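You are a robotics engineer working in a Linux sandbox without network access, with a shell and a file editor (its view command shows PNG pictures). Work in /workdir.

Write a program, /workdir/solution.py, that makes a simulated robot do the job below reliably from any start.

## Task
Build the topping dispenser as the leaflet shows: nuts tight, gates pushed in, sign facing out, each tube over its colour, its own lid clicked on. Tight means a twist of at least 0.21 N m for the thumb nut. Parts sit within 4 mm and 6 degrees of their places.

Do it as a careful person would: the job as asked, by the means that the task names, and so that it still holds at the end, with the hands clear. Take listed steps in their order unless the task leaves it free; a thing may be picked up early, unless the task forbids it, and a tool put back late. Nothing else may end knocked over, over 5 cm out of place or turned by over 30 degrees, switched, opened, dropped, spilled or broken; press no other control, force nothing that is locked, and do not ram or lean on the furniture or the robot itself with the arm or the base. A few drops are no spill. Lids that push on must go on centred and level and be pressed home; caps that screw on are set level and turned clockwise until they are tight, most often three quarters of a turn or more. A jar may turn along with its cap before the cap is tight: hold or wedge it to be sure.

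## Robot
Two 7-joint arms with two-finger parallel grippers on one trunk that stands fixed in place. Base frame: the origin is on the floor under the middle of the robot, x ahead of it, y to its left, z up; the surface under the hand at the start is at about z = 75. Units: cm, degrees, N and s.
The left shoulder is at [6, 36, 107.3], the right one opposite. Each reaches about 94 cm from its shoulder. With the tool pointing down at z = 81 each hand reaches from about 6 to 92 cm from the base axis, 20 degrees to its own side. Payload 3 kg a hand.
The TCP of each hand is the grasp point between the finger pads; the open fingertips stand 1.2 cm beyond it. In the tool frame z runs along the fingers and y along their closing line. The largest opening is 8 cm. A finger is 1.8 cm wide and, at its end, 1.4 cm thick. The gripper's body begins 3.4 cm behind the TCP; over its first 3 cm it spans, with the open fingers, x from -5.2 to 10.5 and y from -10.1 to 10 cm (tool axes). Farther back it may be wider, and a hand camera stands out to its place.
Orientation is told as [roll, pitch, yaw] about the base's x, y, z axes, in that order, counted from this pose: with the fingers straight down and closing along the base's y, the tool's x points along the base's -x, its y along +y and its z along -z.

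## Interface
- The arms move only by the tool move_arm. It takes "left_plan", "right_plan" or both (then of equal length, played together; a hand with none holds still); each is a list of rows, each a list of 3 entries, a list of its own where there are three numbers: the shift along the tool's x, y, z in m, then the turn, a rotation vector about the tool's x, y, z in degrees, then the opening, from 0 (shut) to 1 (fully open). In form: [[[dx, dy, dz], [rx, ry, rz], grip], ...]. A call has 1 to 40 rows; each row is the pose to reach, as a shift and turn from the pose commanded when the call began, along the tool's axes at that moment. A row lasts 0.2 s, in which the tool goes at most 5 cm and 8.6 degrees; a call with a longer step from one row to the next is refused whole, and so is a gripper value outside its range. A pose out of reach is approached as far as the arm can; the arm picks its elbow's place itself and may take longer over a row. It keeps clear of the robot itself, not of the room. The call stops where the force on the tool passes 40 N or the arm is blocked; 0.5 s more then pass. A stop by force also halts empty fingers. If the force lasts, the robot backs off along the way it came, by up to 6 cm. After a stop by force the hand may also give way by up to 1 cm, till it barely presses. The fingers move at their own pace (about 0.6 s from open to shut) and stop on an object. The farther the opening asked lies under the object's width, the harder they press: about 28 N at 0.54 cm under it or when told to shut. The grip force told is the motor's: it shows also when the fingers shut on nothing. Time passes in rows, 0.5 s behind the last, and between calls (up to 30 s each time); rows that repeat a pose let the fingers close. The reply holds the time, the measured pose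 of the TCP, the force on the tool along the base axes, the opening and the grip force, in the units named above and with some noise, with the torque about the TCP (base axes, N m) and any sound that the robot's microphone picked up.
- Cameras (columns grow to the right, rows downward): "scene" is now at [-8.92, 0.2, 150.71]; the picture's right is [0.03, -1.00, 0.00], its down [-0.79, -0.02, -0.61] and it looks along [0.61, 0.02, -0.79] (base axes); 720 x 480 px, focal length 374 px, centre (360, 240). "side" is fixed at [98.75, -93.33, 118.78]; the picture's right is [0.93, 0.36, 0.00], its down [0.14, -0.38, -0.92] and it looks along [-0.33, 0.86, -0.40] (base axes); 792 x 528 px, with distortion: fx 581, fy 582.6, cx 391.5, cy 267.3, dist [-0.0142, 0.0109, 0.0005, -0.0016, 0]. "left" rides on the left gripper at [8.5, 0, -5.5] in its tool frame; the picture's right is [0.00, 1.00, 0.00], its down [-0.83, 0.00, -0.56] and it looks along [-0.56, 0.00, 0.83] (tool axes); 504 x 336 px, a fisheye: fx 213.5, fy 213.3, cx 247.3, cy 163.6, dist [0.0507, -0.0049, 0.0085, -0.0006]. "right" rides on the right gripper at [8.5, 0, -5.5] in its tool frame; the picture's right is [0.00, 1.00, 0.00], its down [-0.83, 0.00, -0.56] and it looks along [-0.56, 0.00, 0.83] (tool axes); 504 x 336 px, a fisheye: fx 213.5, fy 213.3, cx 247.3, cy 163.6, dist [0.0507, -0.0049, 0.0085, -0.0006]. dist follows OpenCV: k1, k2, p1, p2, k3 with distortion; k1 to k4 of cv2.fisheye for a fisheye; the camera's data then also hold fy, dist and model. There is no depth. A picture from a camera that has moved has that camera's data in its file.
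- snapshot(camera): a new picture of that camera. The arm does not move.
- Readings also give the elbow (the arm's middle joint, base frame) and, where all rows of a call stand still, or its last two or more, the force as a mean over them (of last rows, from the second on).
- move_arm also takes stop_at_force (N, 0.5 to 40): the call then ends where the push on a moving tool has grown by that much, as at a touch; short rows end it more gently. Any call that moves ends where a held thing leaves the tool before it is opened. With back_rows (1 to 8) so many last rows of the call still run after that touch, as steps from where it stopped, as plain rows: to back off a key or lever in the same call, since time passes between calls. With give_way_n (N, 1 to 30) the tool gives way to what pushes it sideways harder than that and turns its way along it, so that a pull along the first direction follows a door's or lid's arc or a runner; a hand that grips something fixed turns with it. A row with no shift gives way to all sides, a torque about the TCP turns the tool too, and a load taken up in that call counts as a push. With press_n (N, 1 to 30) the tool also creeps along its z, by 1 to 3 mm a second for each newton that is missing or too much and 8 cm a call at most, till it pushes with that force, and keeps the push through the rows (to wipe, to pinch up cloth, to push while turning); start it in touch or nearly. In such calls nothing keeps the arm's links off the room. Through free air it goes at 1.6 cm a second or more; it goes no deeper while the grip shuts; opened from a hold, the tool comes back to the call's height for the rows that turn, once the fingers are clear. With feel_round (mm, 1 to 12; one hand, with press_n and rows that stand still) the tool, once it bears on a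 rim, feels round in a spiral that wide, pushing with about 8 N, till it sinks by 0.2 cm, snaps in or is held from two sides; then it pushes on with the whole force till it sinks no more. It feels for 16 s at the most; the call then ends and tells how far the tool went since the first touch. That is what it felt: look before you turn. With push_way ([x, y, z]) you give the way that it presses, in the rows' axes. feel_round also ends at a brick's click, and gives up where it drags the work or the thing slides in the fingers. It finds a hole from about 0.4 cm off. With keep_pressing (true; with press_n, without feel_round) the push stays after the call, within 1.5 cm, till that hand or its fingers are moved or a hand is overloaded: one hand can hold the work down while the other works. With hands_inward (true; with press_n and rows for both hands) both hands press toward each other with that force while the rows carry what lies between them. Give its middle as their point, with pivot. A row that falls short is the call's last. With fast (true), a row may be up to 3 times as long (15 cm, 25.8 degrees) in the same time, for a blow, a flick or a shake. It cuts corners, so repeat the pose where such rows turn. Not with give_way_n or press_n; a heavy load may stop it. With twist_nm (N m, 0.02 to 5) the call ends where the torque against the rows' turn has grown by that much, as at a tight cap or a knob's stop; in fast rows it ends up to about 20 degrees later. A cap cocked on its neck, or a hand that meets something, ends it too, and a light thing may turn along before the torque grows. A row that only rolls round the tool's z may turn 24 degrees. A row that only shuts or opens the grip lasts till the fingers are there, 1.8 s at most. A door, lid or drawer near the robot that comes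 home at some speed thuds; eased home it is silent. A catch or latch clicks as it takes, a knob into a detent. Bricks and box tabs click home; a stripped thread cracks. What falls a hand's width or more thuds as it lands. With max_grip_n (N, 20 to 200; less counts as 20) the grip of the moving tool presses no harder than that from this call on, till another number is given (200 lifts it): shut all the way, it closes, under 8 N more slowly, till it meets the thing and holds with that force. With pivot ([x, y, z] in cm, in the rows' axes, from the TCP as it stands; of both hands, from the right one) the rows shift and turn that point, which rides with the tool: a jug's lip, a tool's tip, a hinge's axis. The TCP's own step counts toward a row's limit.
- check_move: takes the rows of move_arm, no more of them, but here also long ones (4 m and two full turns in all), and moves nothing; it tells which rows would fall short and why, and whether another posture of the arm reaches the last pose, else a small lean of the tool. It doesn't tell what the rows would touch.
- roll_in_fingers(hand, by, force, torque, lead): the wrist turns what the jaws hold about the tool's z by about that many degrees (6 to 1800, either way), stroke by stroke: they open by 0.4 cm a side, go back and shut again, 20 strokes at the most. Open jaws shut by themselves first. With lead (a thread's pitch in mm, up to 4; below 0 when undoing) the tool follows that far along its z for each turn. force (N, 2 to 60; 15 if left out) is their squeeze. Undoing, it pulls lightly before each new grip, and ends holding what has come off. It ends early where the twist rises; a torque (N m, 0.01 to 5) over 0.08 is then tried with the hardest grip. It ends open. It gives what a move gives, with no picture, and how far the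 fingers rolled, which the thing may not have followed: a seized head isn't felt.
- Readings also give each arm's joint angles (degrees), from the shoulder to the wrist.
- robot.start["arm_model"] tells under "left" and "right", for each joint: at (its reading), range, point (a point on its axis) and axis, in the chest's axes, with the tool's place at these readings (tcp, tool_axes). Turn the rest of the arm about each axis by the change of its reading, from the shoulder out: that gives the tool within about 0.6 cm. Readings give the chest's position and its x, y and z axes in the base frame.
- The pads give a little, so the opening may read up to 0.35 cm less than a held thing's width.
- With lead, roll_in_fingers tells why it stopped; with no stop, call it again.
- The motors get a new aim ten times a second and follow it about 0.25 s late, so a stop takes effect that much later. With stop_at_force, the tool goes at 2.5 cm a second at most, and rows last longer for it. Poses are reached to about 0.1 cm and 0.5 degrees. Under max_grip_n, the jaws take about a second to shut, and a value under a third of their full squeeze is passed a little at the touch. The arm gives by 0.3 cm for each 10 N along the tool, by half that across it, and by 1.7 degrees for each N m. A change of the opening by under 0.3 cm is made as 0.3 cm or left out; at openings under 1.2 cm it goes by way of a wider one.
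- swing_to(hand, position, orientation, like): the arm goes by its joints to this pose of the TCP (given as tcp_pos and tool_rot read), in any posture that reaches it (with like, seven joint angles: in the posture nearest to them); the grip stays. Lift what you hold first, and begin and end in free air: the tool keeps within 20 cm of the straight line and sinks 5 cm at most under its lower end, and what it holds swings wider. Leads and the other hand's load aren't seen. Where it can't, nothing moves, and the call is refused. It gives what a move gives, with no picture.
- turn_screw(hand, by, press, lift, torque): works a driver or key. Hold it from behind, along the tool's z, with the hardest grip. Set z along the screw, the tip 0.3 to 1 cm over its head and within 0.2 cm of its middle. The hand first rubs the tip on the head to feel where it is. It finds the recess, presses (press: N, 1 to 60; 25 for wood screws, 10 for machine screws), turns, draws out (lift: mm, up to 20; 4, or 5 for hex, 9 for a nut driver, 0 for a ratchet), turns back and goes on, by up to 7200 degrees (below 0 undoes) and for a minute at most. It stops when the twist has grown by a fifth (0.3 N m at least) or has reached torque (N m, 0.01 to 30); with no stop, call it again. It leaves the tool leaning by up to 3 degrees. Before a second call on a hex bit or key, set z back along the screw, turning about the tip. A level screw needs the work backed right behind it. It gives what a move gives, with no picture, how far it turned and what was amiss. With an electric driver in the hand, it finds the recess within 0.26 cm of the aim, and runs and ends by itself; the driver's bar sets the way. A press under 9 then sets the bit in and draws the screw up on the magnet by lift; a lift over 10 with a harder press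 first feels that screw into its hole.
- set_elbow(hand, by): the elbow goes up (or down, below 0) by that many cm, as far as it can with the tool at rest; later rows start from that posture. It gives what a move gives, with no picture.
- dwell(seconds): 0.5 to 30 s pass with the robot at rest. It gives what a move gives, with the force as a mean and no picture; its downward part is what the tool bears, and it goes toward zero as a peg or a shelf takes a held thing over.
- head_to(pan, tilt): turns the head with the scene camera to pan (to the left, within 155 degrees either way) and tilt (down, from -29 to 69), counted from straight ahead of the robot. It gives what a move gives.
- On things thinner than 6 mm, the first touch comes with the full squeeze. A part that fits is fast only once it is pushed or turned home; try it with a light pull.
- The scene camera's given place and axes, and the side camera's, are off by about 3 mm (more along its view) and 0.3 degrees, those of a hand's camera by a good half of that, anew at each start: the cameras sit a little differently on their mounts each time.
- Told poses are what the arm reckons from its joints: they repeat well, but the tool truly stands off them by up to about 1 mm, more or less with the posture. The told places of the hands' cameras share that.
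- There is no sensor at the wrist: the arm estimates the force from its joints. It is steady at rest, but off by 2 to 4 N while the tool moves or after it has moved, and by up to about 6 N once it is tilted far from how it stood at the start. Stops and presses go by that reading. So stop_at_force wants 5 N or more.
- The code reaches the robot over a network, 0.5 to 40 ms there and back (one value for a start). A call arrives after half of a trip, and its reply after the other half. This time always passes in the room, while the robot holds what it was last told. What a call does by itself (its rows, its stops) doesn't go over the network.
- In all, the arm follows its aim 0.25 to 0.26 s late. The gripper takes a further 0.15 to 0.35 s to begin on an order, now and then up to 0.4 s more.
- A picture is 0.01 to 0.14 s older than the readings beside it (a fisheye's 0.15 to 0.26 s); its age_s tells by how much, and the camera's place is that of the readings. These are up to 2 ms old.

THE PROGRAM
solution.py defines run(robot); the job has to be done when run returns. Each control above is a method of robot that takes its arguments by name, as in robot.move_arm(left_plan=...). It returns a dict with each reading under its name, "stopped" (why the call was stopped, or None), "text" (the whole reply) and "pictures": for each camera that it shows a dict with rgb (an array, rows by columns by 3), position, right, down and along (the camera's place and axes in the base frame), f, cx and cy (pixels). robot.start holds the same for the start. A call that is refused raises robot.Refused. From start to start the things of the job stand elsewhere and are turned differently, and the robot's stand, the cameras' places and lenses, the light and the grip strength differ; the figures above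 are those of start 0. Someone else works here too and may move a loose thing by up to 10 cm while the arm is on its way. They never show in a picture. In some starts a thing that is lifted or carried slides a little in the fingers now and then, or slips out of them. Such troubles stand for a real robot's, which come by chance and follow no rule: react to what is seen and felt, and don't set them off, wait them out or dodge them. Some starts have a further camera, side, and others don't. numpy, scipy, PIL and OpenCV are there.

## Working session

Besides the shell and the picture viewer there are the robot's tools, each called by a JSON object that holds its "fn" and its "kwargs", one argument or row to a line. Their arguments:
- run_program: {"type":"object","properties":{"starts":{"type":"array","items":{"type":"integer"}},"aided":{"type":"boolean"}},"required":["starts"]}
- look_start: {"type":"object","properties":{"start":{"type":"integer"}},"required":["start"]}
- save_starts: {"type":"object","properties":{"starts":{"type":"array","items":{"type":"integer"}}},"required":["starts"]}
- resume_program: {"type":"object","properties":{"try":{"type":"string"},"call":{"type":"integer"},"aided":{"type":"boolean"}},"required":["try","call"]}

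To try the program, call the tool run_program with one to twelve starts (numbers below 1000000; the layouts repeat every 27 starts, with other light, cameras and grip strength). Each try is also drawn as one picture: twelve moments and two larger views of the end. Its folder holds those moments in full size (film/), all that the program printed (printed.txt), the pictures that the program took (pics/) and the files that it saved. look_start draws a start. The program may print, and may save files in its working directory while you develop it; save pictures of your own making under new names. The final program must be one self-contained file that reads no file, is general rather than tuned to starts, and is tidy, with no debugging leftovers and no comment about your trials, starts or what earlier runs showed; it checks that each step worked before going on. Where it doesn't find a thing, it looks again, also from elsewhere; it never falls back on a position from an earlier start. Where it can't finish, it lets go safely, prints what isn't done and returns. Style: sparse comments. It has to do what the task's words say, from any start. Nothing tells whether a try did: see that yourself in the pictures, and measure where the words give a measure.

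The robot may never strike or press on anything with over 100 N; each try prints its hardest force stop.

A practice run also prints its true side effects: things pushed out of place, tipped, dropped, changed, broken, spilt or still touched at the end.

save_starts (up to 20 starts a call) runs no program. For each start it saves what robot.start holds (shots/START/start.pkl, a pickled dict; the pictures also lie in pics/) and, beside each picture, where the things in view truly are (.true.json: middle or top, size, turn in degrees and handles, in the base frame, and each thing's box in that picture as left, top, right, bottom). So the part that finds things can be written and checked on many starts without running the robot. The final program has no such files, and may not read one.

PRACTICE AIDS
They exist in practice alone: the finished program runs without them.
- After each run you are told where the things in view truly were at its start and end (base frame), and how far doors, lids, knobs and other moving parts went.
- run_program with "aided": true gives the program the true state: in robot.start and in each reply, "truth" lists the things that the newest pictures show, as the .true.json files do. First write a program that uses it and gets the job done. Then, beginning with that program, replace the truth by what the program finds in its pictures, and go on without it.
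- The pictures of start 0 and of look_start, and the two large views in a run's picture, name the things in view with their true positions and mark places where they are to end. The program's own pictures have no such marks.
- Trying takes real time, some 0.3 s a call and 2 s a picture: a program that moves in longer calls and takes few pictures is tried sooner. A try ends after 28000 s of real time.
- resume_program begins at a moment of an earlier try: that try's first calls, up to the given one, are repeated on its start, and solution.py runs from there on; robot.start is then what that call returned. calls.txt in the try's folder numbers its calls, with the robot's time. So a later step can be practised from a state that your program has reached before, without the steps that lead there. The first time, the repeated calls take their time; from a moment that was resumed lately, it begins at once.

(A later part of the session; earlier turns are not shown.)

```bash
cd /workdir; for d in runs/045_*; do echo $d snaps $(grep -c "pressed.*snap" $d/log.txt) $(tail -1 $d/log.txt); grep -E "TROUBLE|nudge " $d/log.txt | cut -c1-110 | head -8; done; wc -l /tmp/mc_a.txt
```

```text
runs/045_start146 snaps 3 [904 3494s] end; cpu 262.56
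runs/045_start147 snaps 3 [927 3593s] end; cpu 325.16
[322 1316s] TROUBLE there is no way to take the valve body
runs/045_start148 snaps 3 [1224 4365s] end; cpu 548.19
[647 2519s]  nudge slide gate (69.70 39.93 75.00|95.2 t0.0) left (71.96 41.30 79.22|165.0 t165.0) [-2.    3.46
[661 2577s]  nudge slide gate (67.84 42.94 75.00|96.4 t0.0) left (68.54 46.98 76.70|165.0 t180.0) [-0.69 -3.94
[969 3665s] TROUBLE the left hand has no free way
[996 3743s] TROUBLE the left hand has no free way
[1026 3823s] TROUBLE the left hand has no free way
[1053 3901s] TROUBLE the left hand has no free way
[1083 3980s] TROUBLE the left hand has no free way
[1110 4057s] TROUBLE the left hand has no free way
runs/045_start149 snaps 3 [969 3529s] end; cpu 315.23
runs/045_start150 snaps 3 [978 3688s] end; cpu 320.06
[562 2066s] TROUBLE a pose was out of reach
runs/045_start151 snaps 0 [1181 3980s] end; cpu 941.16
[163 660s] TROUBLE the bridge has slipped
[342 1409s] TROUBLE the fingers met something over the thumb nut
[408 1665s] TROUBLE the bridge isn't where it was
[655 2555s] TROUBLE there is no way to take the thumb nut
[826 3099s] TROUBLE the bridge isn't where it was
[852 3164s] TROUBLE the bridge isn't where it was
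[879 3233s] TROUBLE the bridge isn't where it was
[911 3308s] TROUBLE the bridge isn't where it was
runs/045_start152 snaps 3 [1304 4552s] end; cpu 494.22
[138 488s] TROUBLE a move was stopped: stopped in row 11 (left hand): the held thing left the tool; the comman
[164 611s] TROUBLE a move was stopped: stopped in row 12 (left hand): the held thing left the tool; the comman
[189 713s] TROUBLE a move was stopped: stopped in row 12 (left hand): the held thing left the tool; the comman
[211 791s] TROUBLE a move was stopped: stopped in row 20 (left hand): the held thing left the tool; the comman
[273 923s] TROUBLE the fingers didn't shut well on the crumb tray
[432 1246s] TROUBLE the thumb nut has slipped
[731 2433s] TROUBLE the slide gate has slipped
[827 2920s] TROUBLE the slide gate has slipped
runs/045_start153 snaps 3 [931 3629s] end; cpu 289.63
[760 3128s] TROUBLE the pink lid has slipped
runs/045_start154 snaps 0 [993 6202s] end; cpu 307.93
[408 2569s] TROUBLE the thumb nut doesn't get tight on the bridge
[504 3517s] TROUBLE the thumb nut doesn't get tight on the bridge
[601 4429s] TROUBLE the thumb nut doesn't get tight on the bridge
[790 5309s] TROUBLE the slide gate has slipped
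runs/045_start155 snaps 3 [827 3454s] end; cpu 264.98
runs/045_start156 snaps 3 [928 3691s] end; cpu 303.20
runs/045_start157 snaps 3 [987 3704s] end; cpu 305.88
1 /tmp/mc_a.txt
```

```bash
cd /workdir && cat /tmp/mc_a.txt | cut -c1-200; cat dev/lg.sh; for s in 147 148 149 152; do grep -n -m1 "stops so far" runs/045_start$s/log.txt | cut -c1-30; done; W=170 dev/lg.sh 045_start151 150 345 'elbow|carry|refit (slide|valve|tube|cup|.* lid)|max_grip' | head -90
```

```text
bash: line 579: setsid: command not found
#!/bin/bash
# lg.sh RUN from to [exclude-regex]
awk -F'[][ ]' -v a=$2 -v b=$3 '$2>=a && $2<=b' /workdir/runs/$1/log.txt | grep -vE "${4:-zzzz}" | sed -E "s/ [0-9]+s\]/]/; s/Grip\(centre=//; s/, yaws=.*slant=\([^)]*\)\)//; s/<run_path>.Trouble: //; s/move_arm //; s/stop_at_force/stop/; s/ T \[[^]]*\]//; s/  +/ /g; s/np.float64//g; s/(left|right) joints allow[^|]*\|? ?//g; s/array//g; s/'//g" | grep -vE "max_grip_n: [0-9]+\} .*gap [0-9.]+ *(all [0-9]+ rows|$)|elbow" | cut -c1-${W:-170}
794:[922 3587s]     move_arm {
636:[714 2713s]     move_arm {
823:[876 3296s]     move_arm {
553:[662 2106s]     move_arm {
[151] seated [ 0.12 0.14 -0.12 1.12 -0.64 -0. ] 0.65
[151] STEP 6 bridge
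[151] take bridge (50.02 8.47 75.00|90.0 t0.0) left (0, 0, 2.7), width=5.54 lean 15 5.66
[154] refit bridge (49.99 8.44 75.00|90.0 t0.0) [-0.04 -0.03 0. 0. 0. -0.03] 0.51
[155] {stop: 14} left [49.99, 8.44, 80.21] F [-1.6, -0.2, 0.7] gap 7.96 
[156] refit bridge (49.99 8.52 75.00|90.0 t0.0) [ 0. 0.08 0. 0. 0. -0.03] 0.54
[158] {stop: 14} left [49.98, 8.51, 78.67] F [-0.8, 0.9, 1.3] gap 6.15 
[159] {stop: 6} left [49.97, 8.55, 77.73] F [-0.1, 1.7, 1.0] gap 6.15 
[161] gripped 5.63 42.5 [-0.4 1.5 0.6] [-0.02 -0. -0.05 -0.19 0.2 -0. ]
[163] {} left [60.56, 7.05, 96.92] F [0.4, 1.7, 0.8] gap 0.26 stopped in row 9 (left hand): the held thing left the tool; the commanded pose is now the measured one
[163] TROUBLE the bridge has slipped
[173] refit stand (61.39 6.95 75.00|86.7 t0.0) [ 0.07 -0.03 0. 0. 0. -0.15] 0.48
[179] searched bridge [60.59 7.04 85.07] [((60.60 7.04 84.27|87.1 t0.4), 1.0), ((77.59 -6.08 75.00|97.0 t0.0), 0.33)]
[181] swing_to {hand: left, position: [46.0, 50.0, 112.0], orientation: [0, 0, 0], like: [-19.29, -23.63, 0.0, 135.34, -0.0, 68.29, -19.29]} left [46.04, 49.99, 111.95] F
[188] searched bridge [77.59 -6.08 75.8 ] [((77.59 -6.08 75.00|97.0 t0.0), 0.33), ((77.90 -8.17 75.00|97.1 t0.0), 0.29)]
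[208] searched bridge [77.65 -6.18 75.8 ] [((77.65 -6.18 75.00|97.1 t0.0), 0.28), ((77.63 -6.04 75.00|97.1 t0.0), 0.28)]
[208] take bridge (77.59 -6.08 75.00|97.0 t0.0) right (0, 0, 1.4), width=5.6 lean 0 1.36
[212] refit bridge (77.69 -6.25 75.00|97.0 t0.0) [ 0.1 -0.17 0. 0. 0. 0. ] 0.34
[213] {stop: 14} right [77.64, -6.29, 79.98] F [-0.9, -0.4, -0.3] gap 8.01 
[214] refit bridge (77.68 -6.31 75.00|96.9 t0.0) [-0.01 -0.05 0. 0. 0. -0.03] 0.30
[216] {stop: 14} right [77.74, -6.3, 78.57] F [-0.4, -0.3, -1.2] gap 7.21 
[217] {stop: 6} right [77.62, -6.34, 76.33] F [-0.3, -0.5, -0.4] gap 7.21 
[219] gripped 5.54 41.9 [-1.4 -0.3 -0.1] [ 0.03 -0.02 -0.02 0.09 0.11 -0.24]
[223] hold [-0.05 0. ] 0.28 gap 5.54
[225] hold [0.03 0.02] 0.30 gap 5.54
[228] {stop: 7} right [60.69, 6.94, 85.54] F [-0.3, -2.6, 1.5] gap 5.54 
[228] short -0.24
[231] seated [ 0.46 -0.16 -0.07 1.1 0.66 0.51] 0.43
[231] STEP 7 thumb nut
[231] take thumb nut (74.85 21.58 75.00|0.0 t0.0) left (0, 0, 1.95), width=2.95 lean 0 1.30
[234] refit thumb nut (73.62 9.52 75.00|0.0 t0.0) [ 0. -0. 0. 0. 0. 0.] 0.00
[234] refit thumb nut (74.76 21.50 75.00|0.0 t0.0) [-0.08 -0.08 0. 0. 0. -0. ] 0.00
[240] refit thumb nut (73.62 9.52 75.00|0.0 t0.0) [ 0. 0. 0. 0. 0. -0.] 0.00
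[240] searched thumb nut [74.85 21.58 75.89] [((74.85 21.58 75.00|0.0 t0.0), 1.0), ((81.66 22.79 75.00|0.0 t0.0), 0.63)]
[246] searched thumb nut [73.61 9.52 75.89] [((73.61 9.52 75.00|0.0 t0.0), 1.0), ((67.55 14.09 76.60|-0.0 t0.0), 0.2)]
[252] searched thumb nut [86. 11.07 76.43] [((85.70 10.24 76.43|160.3 t90.0), 0.37), ((87.03 11.93 76.37|-59.7 t87.8), 0.53)]
[258] searched thumb nut [86.27 11.49 76.4 ] [((87.03 11.93 76.37|-59.7 t87.8), 0.53), ((87.06 11.92 76.37|-60.4 t87.8), 0.54)]
[264] searched tube [70.67 30.5 79.55] [((70.67 30.50 75.00|0.0 t0.0), 1.0), ((66.11 34.76 75.00|-0.0 t0.0), 0.17)]
[270] searched tube [60.16 17.36 88.05] [((55.61 17.21 88.05|91.8 t90.0), 0.24), ((56.14 20.53 75.00|0.0 t0.0), 0.2)]
[276] searched tube [64.9 40.17 77.45] [((64.53 35.63 77.45|175.4 t90.0), 0.2), ((67.47 32.50 77.40|-159.6 t89.4), 0.29)]
[276] searched tube [66.11 34.76 79.55] [((66.11 34.76 75.00|-0.0 t0.0), 0.17), ((67.47 32.50 77.40|-159.6 t89.4), 0.29)]
[278] swing_to {hand: left, position: [46.0, 50.0, 112.0], orientation: [0, 0, 0], like: [-19.29, -23.63, 0.0, 135.34, -0.0, 68.29, -19.29]} left [46.02, 50.02, 111.97] F
[307] searched tube [23.81 -7.14 77.45] [((23.02 -2.66 77.45|10.0 t90.0), 0.25), ((22.98 -2.64 77.45|8.3 t90.0), 0.16)]
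[313] searched tube [56.06 -5.58 81.15] [((56.06 -5.58 76.60|0.0 t0.0), 0.24), ((55.76 -1.86 76.60|-0.0 t0.0), 0.24)]
[313] searched tube [58.3 1.52 81.55] [((58.30 1.52 77.00|-0.0 t0.0), 0.22), ((57.68 1.38 77.00|-0.0 t0.0), 0.23)]
[313] searched tube [56.32 21.66 81.15] [((56.32 21.66 76.60|0.0 t0.0), 0.19), ((56.17 20.49 75.00|0.0 t0.0), 0.21)]
[320] searched tube [61.46 -4.36 90.15] [((61.46 -4.36 85.60|0.0 t0.0), 0.19), ((56.20 -2.91 75.00|-0.0 t0.0), 0.24)]
[327] searched tube [65.88 36.76 77.44] [((67.47 32.50 77.40|-159.6 t89.4), 0.29), ((67.47 32.49 77.40|-159.3 t89.4), 0.43)]
[329] swing_to {hand: left, position: [46.0, 50.0, 112.0], orientation: [0, 0, 0], like: [-19.29, -23.63, 0.0, 135.34, -0.0, 68.29, -19.29]} left [45.97, 50.0, 112.01] F 
[335] searched tube [56.2 -2.91 79.55] [((56.20 -2.91 75.00|-0.0 t0.0), 0.24), ((55.80 -3.05 75.00|0.0 t0.0), 0.24)]
[335] take thumb nut (81.66 22.79 75.00|0.0 t0.0) left (0, 0, 1.95), width=2.95 lean 15 2.74
[338] refit thumb nut (87.02 11.85 76.37|-64.0 t87.8) [-0.04 -0.06 0. 0. -0. -3.66] 0.57
[338] refit thumb nut (81.65 22.81 75.00|0.0 t0.0) [-0.01 0.02 0. 0. 0. 0. ] 0.58
[339] {stop: 14} left [81.8, 22.73, 81.22] F [-4.4, 3.3, 10.3] gap 7.97 
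[340] refit thumb nut (87.02 11.91 76.37|-63.6 t87.8) [0. 0.05 0. 0. 0. 0.43] 0.50
[340] refit thumb nut (81.64 22.81 75.00|0.0 t0.0) [-0.01 -0. 0. 0. -0. 0. ] 0.65
[342] {stop: 14} left [82.0, 22.69, 81.2] F [-1.3, 3.4, 0.3] gap 4.57 stopped in row 3 (left hand): the force on the tool changed by as much as was asked; the commanded p
[342] TROUBLE the fingers met something over the thumb nut
```

```bash
cd /workdir && ls runs | tail -15 && wc -l src/*
```

```text
044_start5
044_start7
045_start146
045_start147
045_start148
045_start149
045_start150
045_start151
045_start152
045_start153
045_start154
045_start155
045_start156
045_start157
dry
   310 src/10_geometry.py
   260 src/20_parts.py
   300 src/30_view.py
   205 src/40_find.py
   144 src/45_bench.py
   424 src/50_arm.py
   543 src/60_plan.py
   560 src/70_handle.py
   290 src/90_run.py
  3036 total
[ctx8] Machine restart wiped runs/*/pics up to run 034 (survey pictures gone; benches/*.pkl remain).
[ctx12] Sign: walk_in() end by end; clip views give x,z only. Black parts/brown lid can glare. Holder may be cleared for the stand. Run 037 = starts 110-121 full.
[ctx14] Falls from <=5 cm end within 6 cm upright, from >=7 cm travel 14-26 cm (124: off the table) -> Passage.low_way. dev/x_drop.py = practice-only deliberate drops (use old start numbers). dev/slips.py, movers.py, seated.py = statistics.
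```

```bash
cd /workdir && cat src/70_handle.py
```

```text
# ---------------------------------------------------------------- handling parts

SURVEY = [(x, pitch, ys) for x, pitch in ((70, 0), (60, 15), (41, 20)) for ys in ((38, -12), (12, -38))]
NUT_TORQUE, NUT_LEAD, NUT_STROKE = 0.3, 1.25, 270
BRACE_FORCES = (29, 26, 23, 20)
SLOT_TRIES = ((0, 0, 0.4), (0, 0.12, 0.4), (0, -0.1, 0.4), (0.15, 0, 0.45), (-0.15, 0, 0.45), (0, 0, 0.8))  # x, z, lag
IN_HAND = (0.1, 0.03, 0, 0, 0, 0)
SUNK = (0, 0.03, 0.3, 0, 4, 0)
SLID = (0.3, 0.03, 0.3, 1, 4, 0.5)
HOLDS = ((0, IN_HAND, 6, 0), (0, SUNK, 24, 0.1), (0, SLID, 24, 0.17), (1.2, SLID, 24, 0.22), (2.4, SLID, 24, 0.22))
IN_PLACE = (0.12, 0.12, 0, 0, 0, 1)
FIXED = (0.001, 0.001, 0, 0, 0, 0)
CLAMPED = (0.08, 0, 0.4, 0, 2, 0)
IN_SLOT = (0.2, 0.2, 0, 0, 0, 1)
ASKEW = (0.3, 0.3, 0.2, 3, 3, 3)


class Worker:
    """Looks at parts, takes them, puts them down and fits them."""

    def __init__(self, robot):
        self.rig, self.blanks = Rig(robot), []
        self.bench = self.planner = None

    def tour(self, height=107):
        """Takes pictures of the whole table with both hands, from above everything."""
        rig, views = self.rig, {hand: [] for hand in self.rig.hands}
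        for hand in rig.hands:
            if self.bench:
                rig.park(hand)
            hand.opening = FULLY_OPEN
        rig.play({hand: between(hand.pose, raised(hand.pose, 108 - hand.pose[2, 3]), 3, 7) for hand in rig.hands})
        for x, pitch, ys in SURVEY:
            goals = {hand: pointing_down((x, y, height), 0, pitch) for hand, y in zip(rig.hands, ys)}
            rig.play({hand: between(hand.pose, goal, 3.5, 7) + [goal] for hand, goal in goals.items()})
            for hand in rig.hands:
                views[hand].append(rig.look(hand))
        return views

    def refit(self, thing, views, sigma=ON_TABLE, least=POSSIBLE, own_axes=False):
        """Refines a thing's pose and tells whether it was seen where it is expected."""
        kind, parts = thing.kind, [thing]
        if kind is HOLDER:
            kind, parts = self.bench.whole(thing), [thing, *self.bench.riders(thing)]
        look = partial(examine, kind, views=views, others=self.bench.others(*parts), sigma=sigma, own_axes=own_axes)
        seen = max(look(thing.pose, reach=15, starts=100), look(thing.pose, reach=4), key=score_of)
        if sigma is ON_TABLE and apart(thing.pose, seen.pose)[0] > 0.5:
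            seen = max(seen, look(seen.pose, reach=15, starts=100), key=score_of)
        log("  refit", thing.kind.name, P(seen.pose), difference(thing.pose, seen.pose), seen.score)  #DEV
        if seen.score < least:
            return False
        self.bench.relocate(thing, seen.pose)
        thing.score = seen.score
        return True

    def look_round(self, hand, point, closely=False):
        """Views of a point from some sides."""
        views, heights = [], (10, 14, 20, 33) if closely else (20, 33)
        self.rig.make_ready(hand)
        for yaw in (0, -70, 70):
            out = unit((point - hand.shoulder) * (1, 1, 0))
            heading = np.degrees(np.arctan2(out[1], out[0])) + yaw
            for back, pitch, height in itertools.product((0, 6, -8, 12, -16, 20), (0, 20), heights):
                pose = pointing_down((*(point - back * out)[:2], TABLE_Z + height), heading, pitch)
                own = hand.balls(pose, FULLY_OPEN)
                if (hand.slack(pose) > 1 and self.rig.rooms(own, [self.bench.wall, *self.bench.things]).min() > 2
                        and self.rig.route(hand.alone, hand.pose, pose)):
                    self.rig.travel(hand, pose, FULLY_OPEN)
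                    views.append(self.rig.look(hand))
                    break
        if not views and apart(hand.pose, hand.rest)[0] > 5:
            self.rig.park(hand)
            return self.look_round(hand, point)
        return views or [self.rig.look(hand)]

    def nearer_hand(self, point):
        return self.rig.hands[int(point[1] < 0)]

    def find_again(self, thing, astray=()):
        """Looks at a thing's last place, then at likely places round it and all over the table, till it is clearly seen.

        Neighbours that it may have knocked astray are looked for too.
        """
        bench, views, visited, unseen = self.bench, [], [], []
        kind, known = bench.whole(thing), bench.others(thing, *bench.riders(thing), *self.rig.lost, *astray)

        def inspect(guess, closely=False):
            if closely or all(np.linalg.norm(guess.centre - place) > 10 for place in visited):
                visited.append(guess.centre)
                fresh = self.look_round(self.nearer_hand(guess.centre), guess.centre, closely)
                for other in [] if astray else self.unseen_round(guess.centre, fresh, known):
                    known.remove(other)
                    unseen.append(other)
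                views.extend(view.without(known) for view in fresh)
            found = bench.best_near(guess, views, known)  #DEV
            log("  searched", kind.name, guess.centre, [(P(each.pose), round(float(each.score), 2)) for each in (guess, found)]); return found  #DEV
            return bench.best_near(guess, views, known)

        def credit(found):
            return found.score * 0.85 ** sum(np.linalg.norm(found.centre - place) < 2.5 for place in self.blanks)

        def likelihood(found):
            return credit(found) + 0.1 * (np.linalg.norm(found.centre - visited[0]) < 1.5)

        seen = [inspect(Thing(kind, thing.pose))]
        for reach, enough in ((28, CLEAR), (150, SURE)):
            if max(map(credit, seen)) < enough:
                if reach > 28:
                    views.extend(view.without(known) for own in self.tour(110).values() for view in own)
                guesses = bench.guesses(kind, views, known, thing.centre, reach)
                for guess in [each for k, each in enumerate(guesses) if not any(map(each.is_near, guesses[:k]))][:5]:
                    if max(map(credit, seen)) < min(CLEAR, 1.8 * guess.score):
                        seen.append(inspect(guess))
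        seen.sort(key=likelihood, reverse=True)
        if seen[0].score < 0.6 and thing.kind in SMALL:
            seen = [inspect(each, True) for k, each in enumerate(seen[:3])
                    if likelihood(each) >= 0.8 * likelihood(seen[0]) and not any(map(each.is_near, seen[:k]))]
        best = max(seen, key=likelihood)
        if best.score < (SURE if astray else np.interp(np.linalg.norm(best.centre - visited[0]), (0.5, 2.5), (FAINT, SEEN))):
            raise Trouble(f"the {kind.name} can't be found")
        bench.relocate(thing, best.pose)
        thing.score = best.score
        for other in [other for other in unseen if not best.covers(other)]:
            with contextlib.suppress(Trouble):
                self.find_again(other, unseen[unseen.index(other):])

    def unseen_round(self, place, views, known):
        return [other for other in self.bench.loose if other in known and np.linalg.norm(other.centre - place) < 15
                and not self.refit(other, views, least=SEEN)]

    def measure_stand(self, *hands):
        stand = self.bench.the(STAND)
        views = [view for hand in hands for view in self.look_round(hand, stand.centre)]
        if not self.refit(stand, views, least=SURE):
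            self.find_again(stand)
        for bridge in self.bench.every(BRIDGE):
            if bridge.parent:
                self.refit(bridge, views, IN_PLACE)
        return views

    def outmatched(self, thing, view):
        """Whether a picture shows a thing more clearly at another place near by."""
        kind, known = self.bench.whole(thing), self.bench.others(thing, *self.bench.riders(thing))
        return any(guess.score > thing.score + 0.08 and np.linalg.norm(guess.centre - Thing(kind, thing.pose).centre) > 0.7
                   for guess in self.bench.guesses(kind, [view], known, thing.centre, kind.shape.radius + 11))

    def confirm(self, thing, hand):
        """Looks at a thing from where the hand is. Tells whether it is still about where it was."""
        before, score, view = thing.pose, thing.score, self.rig.look(hand)
        for other in self.bench.loose:
            if other is not thing and np.linalg.norm(other.centre - thing.centre) < 13:
                self.refit(other, [view], least=SURE)
        seen = self.refit(thing, [view], least=min(0.6 * score, SEEN))
        seen = seen and sum(map(thing.is_near, self.bench.every(thing.kind))) == 1
        distance, angle = apart(before, thing.pose)
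        if not seen or ((thing.score < 0.8 * score or distance > 0.5) and self.outmatched(thing, view)):
            self.find_again(thing)
            if apart(before, thing.pose)[0] < 0.3:
                thing.score = FAINT  # it is there, but hard to see from that side
            return False
        return distance < 0.8 and (angle < 6 or not thing.kind.period)

    def missed(self, hand, thing, how):
        hand.failures.append(hand.pose)
        self.blanks.append(thing.centre)
        self.rig.lost.append(thing)
        raise Trouble(f"{how} the {thing.kind.name}")

    def reach_down(self, hand, thing, goal, step, force):
        if self.rig.move(hand, goal, step, stop_at_force=force) and apart(hand.pose, goal)[0] > 0.25:
            self.missed(hand, thing, "the fingers met something over")

    def take(self, thing, plan):
        """Takes a thing by the grasp that plan() gives, following it if it has been moved."""
        rig = self.rig
        for _ in range(8):
            grasp = plan()
            if grasp is None and thing.kind in SMALL and self.work_loose(thing):
                continue
            if grasp is None:
                rig.lost.append(thing)
                raise Trouble(f"there is no way to take the {thing.kind.name}")
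            hand, tool = grasp.hand, thing.pose @ grasp.take
            log(" take", thing.kind.name, P(thing.pose), hand.name, grasp.grip, "lean %.0f" % lean_of(tool), grasp.cost)  #DEV
            tips = over_table(hand.balls(tool, grasp.grip.width)) + TABLE_Z
            hover = thing.surface()[:, 2].max() + 2.2 - tips
            rig.make_ready(hand)
            above, end = raised(tool, max(hover + 5, TABLE_Z + 12 - tips)), grasp.goal @ inverse(grasp.hold)
            if not (rig.stops(hand, hand.pose, above) and rig.stops(hand, above, raised(end, 6), thing, grasp.hold)):
                log("  no way", bool(rig.stops(hand, hand.pose, above)))  #DEV
                hand.failures.append(tool)
                continue
            rig.travel(hand, above, FULLY_OPEN)
            if self.confirm(thing, hand):
                self.reach_down(hand, thing, raised(thing.pose @ grasp.take, hover), 0.5, 14)
                if self.confirm(thing, hand):
                    break
        else:
            self.missed(hand, thing, "the camera can't make out")
        if thing.kind is HOLDER and self.planner.holder_home is None:
            self.planner.holder_home = thing.pose
        tool = thing.pose @ grasp.take
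        rig.set_jaws(hand, grasp.grip.width + grasp.grip.play)
        self.reach_down(hand, thing, raised(tool, hover - 1.5), 0.5, 14)
        self.reach_down(hand, thing, tool, 0.35, 6)
        rig.settle_at(hand, tool)
        rig.set_jaws(hand, 0, GENTLE if thing.kind in SMALL else FIRM)
        log("  gripped", hand.gap, hand.reading("grasp_force"), hand.reading("contact_force"), difference(tool, hand.pose))  #DEV
        width = grasp.grip.width
        if not (0.3 if grasp.grip.rough else max(width - 0.5, 0.2 * width)) < hand.gap < width + 0.3:
            rig.set_jaws(hand, max(hand.gap + 0.6, grasp.grip.width + grasp.grip.play))
            self.missed(hand, thing, "the fingers didn't shut well on")
        miss = difference(np.eye(4), inverse(hand.pose) @ tool) * (1, 0, 1, 0, 1, 0)
        hand.load, hand.hold = thing, nudged(np.eye(4), miss) @ grasp.hold
        hand.grip = replace(grasp.grip, width=min(width, hand.gap + 0.3))
        rig.move(hand, raised(tool, 2), 0.6)
        return grasp

    def check_hold(self, hand, view):
        """Measures how the load lies in the fingers."""
        options = []
        for sag, sigma, reach, doubt in HOLDS:
            guess = shift(*-sag * hand.pose[2, :3]) @ hand.hold
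            hold, score = fit(hand.load.kind.shape, guess, [view.in_tool_frame()], sigma, (), reach,
                              inverse(guess)[:3, 3], 12 * reach)
            options.append((score - (doubt or min(apart(hand.hold, hold)[0] ** 2 * 4, 0.12)), hold))
        hold = max(options, key=lambda option: option[0])[1]
        log("  hold", difference(hand.hold, options[0][1])[:2], options[0][0], *([] if hold is options[0][1] else [x for s, h in options[1:] for x in ("SLID", difference(hand.hold, h), s)]), "gap", hand.gap)  #DEV
        hand.hold = hold
        self.bench.relocate(hand.load, hand.pose @ hold)

    def release(self, hand):
        hand.load = None
        self.rig.set_jaws(hand, hand.gap + 0.2 + min(hand.grip.play, 1))
        self.rig.move(hand, raised(hand.pose, 4), 0.8)

    def put_down(self, hand, goal):
        rig, thing = self.rig, hand.load
        rig.travel(hand, raised(goal @ inverse(hand.hold), 3))
        self.check_hold(hand, rig.look(hand))
        tool = goal @ inverse(hand.hold)
        if not rig.move(hand, raised(tool, 0.4), 0.4, stop_at_force=6):
            rig.move(hand, raised(tool, -0.1), 0.15, stop_at_force=6)
        if hand.pose[2, 3] > tool[2, 3] + 0.8:
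            raise Trouble(f"something is in the way under the {thing.kind.name}")
        self.release(hand)
        self.bench.relocate(thing, thing.kind.settled(goal))

    def set_aside(self, hand):
        if hand.load:
            self.put_down(hand, self.planner.parking(hand))

    def lower_load(self, hand):
        """Lets the load down on whatever is under it."""
        if hand.load:
            self.rig.move(hand, raised(hand.pose, TABLE_Z - hand.load.surface()[:, 2].min()), 0.3, stop_at_force=6)
            self.release(hand)

    def relay(self, thing, plan):
        grasp = self.take(thing, plan)
        self.put_down(grasp.hand, grasp.goal)

    def clear_away(self, thing, reserved):
        self.make_room(thing, reserved)
        if thing.kind in LARGE and not self.planner.stopover(thing, reserved=reserved):
            place, tenants = self.planner.vacancy(thing, reserved)
            for other in tenants:
                self.clear_away(other, [*reserved, place, *[Thing(ELBOW_ROOM, each.pose) for each in (thing, place)]])
        self.relay(thing, lambda: self.planner.stopover(thing, reserved=reserved))

    def make_room(self, thing, reserved=()):
        reserved = [*reserved, Thing(ELBOW_ROOM, shift(*thing.centre))]
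        for other in self.planner.crowders(thing):
            self.relay(other, lambda: self.planner.stopover(other, reserved=reserved))

    def work_loose(self, thing):
        """Slides a part that lies where no grasp fits, or makes room for that. Tells whether it did."""
< truncated lines 280-285 >
...er.stopover(other, reserved=reserved):
                self.clear_away(other, reserved)
                return True
        return False

    def nudge(self, thing, stroke):
        """Slides a part with the shut fingertips and sees where it has got to."""
        rig, hand, before = self.rig, stroke.hand, thing.centre
        log(" nudge", thing.kind.name, P(thing.pose), hand.name, P(stroke.tool), stroke.way, stroke.pressing, stroke.cost)  #DEV
        hover = thing.surface()[:, 2].max() + 4 - stroke.tool[2, 3]
        hand.failures.append(stroke.tool)
        rig.make_ready(hand)
        rig.travel(hand, raised(stroke.tool, hover + 4), FULLY_OPEN)
        if self.confirm(thing, hand):
            tool = shift(*thing.centre - before) @ stroke.tool
            rig.set_jaws(hand, 0)
            self.reach_down(hand, thing, raised(tool, 0.6 * stroke.pressing), 0.5, 8)
            if stroke.pressing:
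                rig.move(hand, raised(tool, -0.8), 0.1, stop_at_force=6)
            start = raised(hand.pose, -0.15 * stroke.pressing)
            rig.play({hand: [start] * 2 + between(start, shift(*stroke.way) @ start, 0.4, 5)}, stop_at_force=22)
            rig.move(hand, raised(hand.pose, hover), 0.5, stop_at_force=25)
            self.bench.relocate(thing, shift(*(hand.pose - start)[:2, 3]) @ thing.pose)
            self.find_again(thing)

    def aim(self, hand, seat):
        """Brings the load to the mouth of its seat, looking at both on the way."""
        rig, parent, views = self.rig, seat.parent, []
        for height in (6, 1.5):
            rig.move(hand, seat.hover(hand, height))
            views.append(rig.look(hand))
            self.check_hold(hand, views[-1])
            if (views[-1].sees(parent.surface(100), self.bench.blockers(parent)).mean() > 0.25
                    and not self.refit(parent, views, FIXED if parent.kind is STAND else IN_PLACE, FAINT)):
                raise Trouble(f"the {parent.kind.name} isn't where it was")
        near, mouth = [seat.pose(seat.depth + short) @ inverse(hand.hold) for short in (0.8, 0.4)]
        if rig.move(hand, near, 0.5, max_grip_n=FIRM, stop_at_force=12) and apart(hand.pose, near)[0] > 0.3:
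            raise Trouble(f"the {hand.load.kind.name} has met something before its seat")
        rig.settle_at(hand, mouth, apply(hand.hold, hand.load.kind.leads), seat.way)

    def shortfall(self, hand, seat):
        return (seat.pose() - hand.load.pose)[:3, 3] @ seat.way

    def slide_in(self, hand, seat):
        """Lowers the load into its seat, feeling round where it catches and pushing where it is tight, and lets go."""
        rig, home, mouth = self.rig, max(seat.stiff + 0.2, seat.depth / 6), max(seat.depth - 0.22, 0.2)
        rig.travel(hand, seat.hover(hand))
        for _ in range(3):
            self.aim(hand, seat)
            rig.move(hand, seat.pose(-0.3) @ inverse(hand.hold), 0.15, stop_at_force=7)
            log("  short", self.shortfall(hand, seat))  #DEV
            if self.shortfall(hand, seat) > mouth:
                before = hand.pose  #DEV
                rig.play({hand: [hand.pose] * 3}, press_n=12, feel_round=3,
                         push_way=(seat.way @ hand.pose[:3, :3]).tolist())
                log("  felt", self.shortfall(hand, seat), difference(np.eye(4), inverse(before) @ hand.pose))  #DEV
            if home < self.shortfall(hand, seat) < mouth:
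                rig.move(hand, seat.pose(-1) @ inverse(hand.hold), 0.15, stop_at_force=22)
                log("  pushed", self.shortfall(hand, seat))  #DEV
            short = self.shortfall(hand, seat)
            if short < home:
                return self.release(hand)
            rig.move(hand, shift(*seat.way * (short - seat.depth - 1.5)) @ hand.pose, 0.4)
        raise Trouble(f"the {hand.load.kind.name} doesn't go home")

    def bear_down(self, hand):
        for force in BRACE_FORCES:
            if not self.bears_down(hand):
                self.rig.play({hand: [hand.pose] * 8}, press_n=force, keep_pressing=True, push_way=(-hand.pose[2, :3]).tolist())
        if not self.bears_down(hand):
            raise Trouble("the other hand doesn't bear on the stand")

    def bears_down(self, hand):
        return hand.reading("contact_force")[2] > 12

    @contextlib.contextmanager
    def held_down(self, hand, seat):
        """Has the other hand hold the stand down, as it would tip under a push from the front.

        At the end the load is either let go in its slot or drawn clear of it.
        """
        rig, helper = self.rig, self.rig.other(hand)
        rig.park(helper)
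        rig.travel(hand, seat.hover(hand))
        rig.set_jaws(helper, BRACE_GAP)
        tool = next((tool for tool in self.planner.braces(helper, seat, hand.hold, 0.7)
                     if rig.route(helper.alone, helper.pose, raised(tool, 2))), None)
        if tool is None:
            hand.failures.append(seat.pose() @ inverse(hand.hold))
            raise Trouble("the other hand can't hold the stand")
        log("  brace", helper.name, P(inverse(self.bench.the(STAND).pose) @ tool), tool[:3, 2])  #DEV
        rig.travel(helper, raised(tool, 2))
        rig.settle_at(helper, raised(tool, 0.4))
        try:
            self.bear_down(helper)
            log("  braced", difference(tool, helper.pose), helper.reading("contact_force"))  #DEV
            yield
        finally:
            if hand.load and self.shortfall(hand, seat) < seat.depth - 1.5:
                self.release(hand)
            elif hand.load and self.shortfall(hand, seat) < seat.depth + 1:
                rig.move(hand, seat.pose(seat.depth + 1.5) @ inverse(hand.hold), 0.2)
            rig.move(helper, raised(tool, 2.5), 0.4)

    def shove(self, hand, seat, lag):
        """Pushes the load home in short steps that each correct its line, unless it lags at the mouth."""
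        self.bear_down(self.rig.other(hand))
        commanded, mouth, start = hand.pose, seat.depth - 0.6, self.shortfall(hand, seat)
        for short in np.r_[np.arange(start - 0.5, mouth - 0.5, -0.25), spread(-0.5, min(start, mouth - 0.3), 0.5)[-2::-1]]:
            goal = seat.pose(short) @ inverse(hand.hold)
            commanded = commanded @ inverse(hand.pose) @ goal
            if self.rig.move(hand, goal, 0.13, stop_at_force=25):
                commanded = hand.pose
                break
            log("  shove", short, difference(np.eye(4), inverse(seat.pose(short)) @ hand.load.pose)[:4], hand.reading("contact_force"), self.rig.other(hand).reading("contact_force"))  #DEV
            if (hand.reading("contact_force") @ seat.way < -30 or self.shortfall(hand, seat) > max(short + lag, mouth)
                    or not self.bears_down(self.rig.other(hand))):
                break
        eased = seat.pose(max(self.shortfall(hand, seat) + 0.2, -0.2)) @ inverse(hand.hold)
        self.rig.move(hand, hand.pose @ inverse(commanded) @ eased, 0.3)

    def push_in(self, hand, seat):
        """Pushes the load into a slot that grips it, trying at several places of the mouth, and lets go."""
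        with self.held_down(hand, seat):
            for x, z, lag in SLOT_TRIES:
                slot = replace(seat, offset=seat.offset @ shift(x, 0, z))
                self.aim(hand, slot)
                self.shove(hand, slot, lag)
                if self.shortfall(hand, slot) < seat.depth - 1.5:
                    return
                self.rig.move(hand, slot.pose(seat.depth + 1.5) @ inverse(hand.hold), 0.2)
            raise Trouble(f"the {hand.load.kind.name} has missed its slot")

    def push_home(self, thing, grasp, seat):
        """Takes hold of a part again and pushes on while it is seen to stick out of its slot."""
        rig, hand = self.rig, grasp.hand
        for _ in range(3):
            views = [rig.look(hand), *self.measure_stand(hand)]
            self.refit(seat.parent, views, IN_PLACE, SURE)
            short = self.sticking_out(thing, seat, views)
            if short < 0.25:
                return
            thing.pose, hand.hold, hand.grip = seat.pose(short), grasp.hold, grasp.grip
            tool = thing.pose @ inverse(hand.hold)
            rig.set_jaws(hand, hand.grip.width + hand.grip.play)
            with self.held_down(hand, seat):
                rig.move(hand, raised(tool, 4), 1)
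                self.reach_down(hand, thing, tool, 0.5, 8)
                rig.set_jaws(hand, 0)
                hand.load = thing
                self.shove(hand, seat, 0.8)

    def sticking_out(self, thing, seat, views):
        seen = max((examine(thing.kind, seat.pose(short), views, self.bench.others(thing), IN_SLOT, reach=9, starts=30)
                    for short in np.linspace(0, seat.depth, 11)), key=score_of)
        log("  sticks out", difference(np.eye(4), inverse(seat.pose()) @ seen.pose), seen.score)  #DEV
        return (seat.pose() - seen.pose)[:3, 3] @ seat.way if seen.score > SEEN else 0

    def come_over(self, point, opening):
        """Brings the handier hand over a point, pointing down, with its last joint in the middle of its range."""
        tool = pointing_down(point)
        hand = max(self.rig.hands, key=lambda each: 10 * min(each.slack(tool), 4) + each.side * point[1]
                   - apart(each.pose, tool)[0] / 3)
        tool = tool @ turn(z=hand.side * (hand.posture(tool)[0][6] + 45))
        self.rig.make_ready(hand)
        self.rig.travel(hand, raised(tool, 3), opening)
        return hand, tool

    def roll(self, hand, tool, angle):
        """Winds the wrist back and rolls a nut by one stroke, clear of the joint's limits. Tells whether it is tight."""
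        rig, tool = self.rig, raised(tool, hand.pose[2, 3] - tool[2, 3])
        start = -hand.side * (hand.posture(hand.pose)[0][6] + 45)
        path = [tool @ turn(z=part) for part in np.linspace(start, -angle / 2, int(abs(start + angle / 2) / 8) + 2)]
        rig.play({hand: path + path[-1:]})
        rig.raise_elbow(hand, 2)
        reply = rig.call("roll_in_fingers", hand=hand.name, by=angle, force=20, lead=np.sign(angle) * NUT_LEAD,
                         torque=NUT_TORQUE if angle > 0 else 3 * NUT_TORQUE)
        log("  rolled", hand.reading("joint angles"))  #DEV
        hand.opening = hand.gap
        return "torque asked for" in (reply["stopped"] or "")

    def screw(self, nut, strokes):
        rig = self.rig
        hand, tool = self.come_over(apply(nut.pose, (0, 0, 2.65)), 4.6)
        rig.settle_at(hand, tool)
        tight = any(self.roll(hand, tool, angle) for angle in strokes)
        rig.move(hand, raised(hand.pose, 9), 1.5)
        self.measure_stand(hand)
        return tight

    def tighten(self, nut):
        """Screws a nut down. One that stops short of the bridge is undone a little first."""
        for undoing in (0, 2):
            tight = self.screw(nut, [-NUT_STROKE] * undoing + [NUT_STROKE] * 14)
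            if tight and self.touch(apply(nut.pose, (0, 0, NUT_HEIGHT)), 6) < 0.3:
                return
        raise Trouble("the thumb nut doesn't get tight on the bridge")

    def touch(self, point, force):
        """Presses down at a point with the shut fingers. Gives how far over it they stop."""
        rig = self.rig
        hand, tool = self.come_over(point + FINGERTIP * UP, 0)
        rig.settle_at(hand, raised(tool, 1.5))
        rig.move(hand, raised(tool, -2.3), 0.1, stop_at_force=force)
        height = hand.pose[2, 3] - tool[2, 3]
        rig.move(hand, raised(tool, 3), 0.5)
        log("  touched", height)  #DEV
        return height

    def click(self, lid):
        for force in (28, 37):
            height = self.touch(apply(lid.pose, (0, 0, 1.4)), force)
            log("  pressed", height, self.rig.heard)  #DEV
            if "snap" in self.rig.heard:
                break
        if height > (0.35 if "snap" in self.rig.heard else 0.15):
            raise Trouble(f"the {lid.kind.name} doesn't click on")

    def fetch(self, thing, target):
        """Takes a thing by a grasp that also suits the site that target(thing) gives, changing its hold if need be."""
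        def direct():
            return self.planner.grasp(self.planner.site(thing), target(thing))

        if not direct():
            self.make_room(thing)
            for _ in range(4):
                if not direct():
                    self.relay(thing, lambda: self.planner.stopover(thing, target(thing)))
        return self.take(thing, direct)

    def install(self, things, seat):
        """Fits the handiest of some like parts and returns it."""
        planner, target = self.planner, partial(self.planner.target, seat=seat)
        grasps = {thing: planner.grasp(planner.site(thing), target(thing)) for thing in things}
        thing = min(list(filter(seat.has_hold_of, things)) or things,
                    key=lambda each: grasps[each].cost if grasps[each] else 2000 - planner.site(each).open())
        if seat.has_hold_of(thing):
            grasp = grasps[thing] or planner.grasp(planner.site(thing), planner.site(thing, seat.pose()))
        else:
            grasp = self.fetch(thing, target)
            (self.push_in if seat.gripping else self.slide_in)(grasp.hand, seat)
        if seat.gripping:
            self.push_home(thing, grasp, seat)
        thing.pose = seat.pose()
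        if not self.in_place(thing, grasp.hand, seat.stiff):
            self.rig.lost.append(thing)
            raise Trouble(f"the {thing.kind.name} isn't in its place")
        thing.parent = seat.parent
        return thing

    def in_place(self, thing, hand, proud=0.0):
        """Whether a part is seen where it belongs, from where the hand is or else from round it."""
        for look in (lambda: [self.rig.look(hand)], lambda: self.look_round(hand, thing.centre)):
            seen = examine(thing.kind, raised(thing.pose, proud / 2), look(), self.bench.others(thing), ASKEW,
                           reach=15, starts=100)
            distance, angle = apart(raised(thing.pose, proud / 2), seen.pose)
            log("  seated", difference(thing.pose, seen.pose), seen.score)  #DEV
            if seen.score > POSSIBLE and distance < 0.5 + proud / 2 and angle < (2.5 if thing.kind in LARGE else 8):
                return True
        return False

    def recover(self):
        """Puts down what the hands still hold after a trouble, and looks for what has got lost or moved."""
        rig = self.rig
        for hand in rig.hands:
            if hand.load:
                self.set_aside(hand)
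            elif hand.opening < FULLY_OPEN:
                rig.set_jaws(hand, hand.gap + (hand.opening == 0))
                if hand.pose[2, 3] < 104 and hand.slack(raised(hand.pose, 4)) > 0:
                    with contextlib.suppress(Trouble):
                        rig.move(hand, raised(hand.pose, 4), 1)
        self.measure_stand(self.nearer_hand(self.bench.the(STAND).centre))
        while rig.lost:
            self.find_again(rig.lost[-1])
            rig.lost.pop()
```

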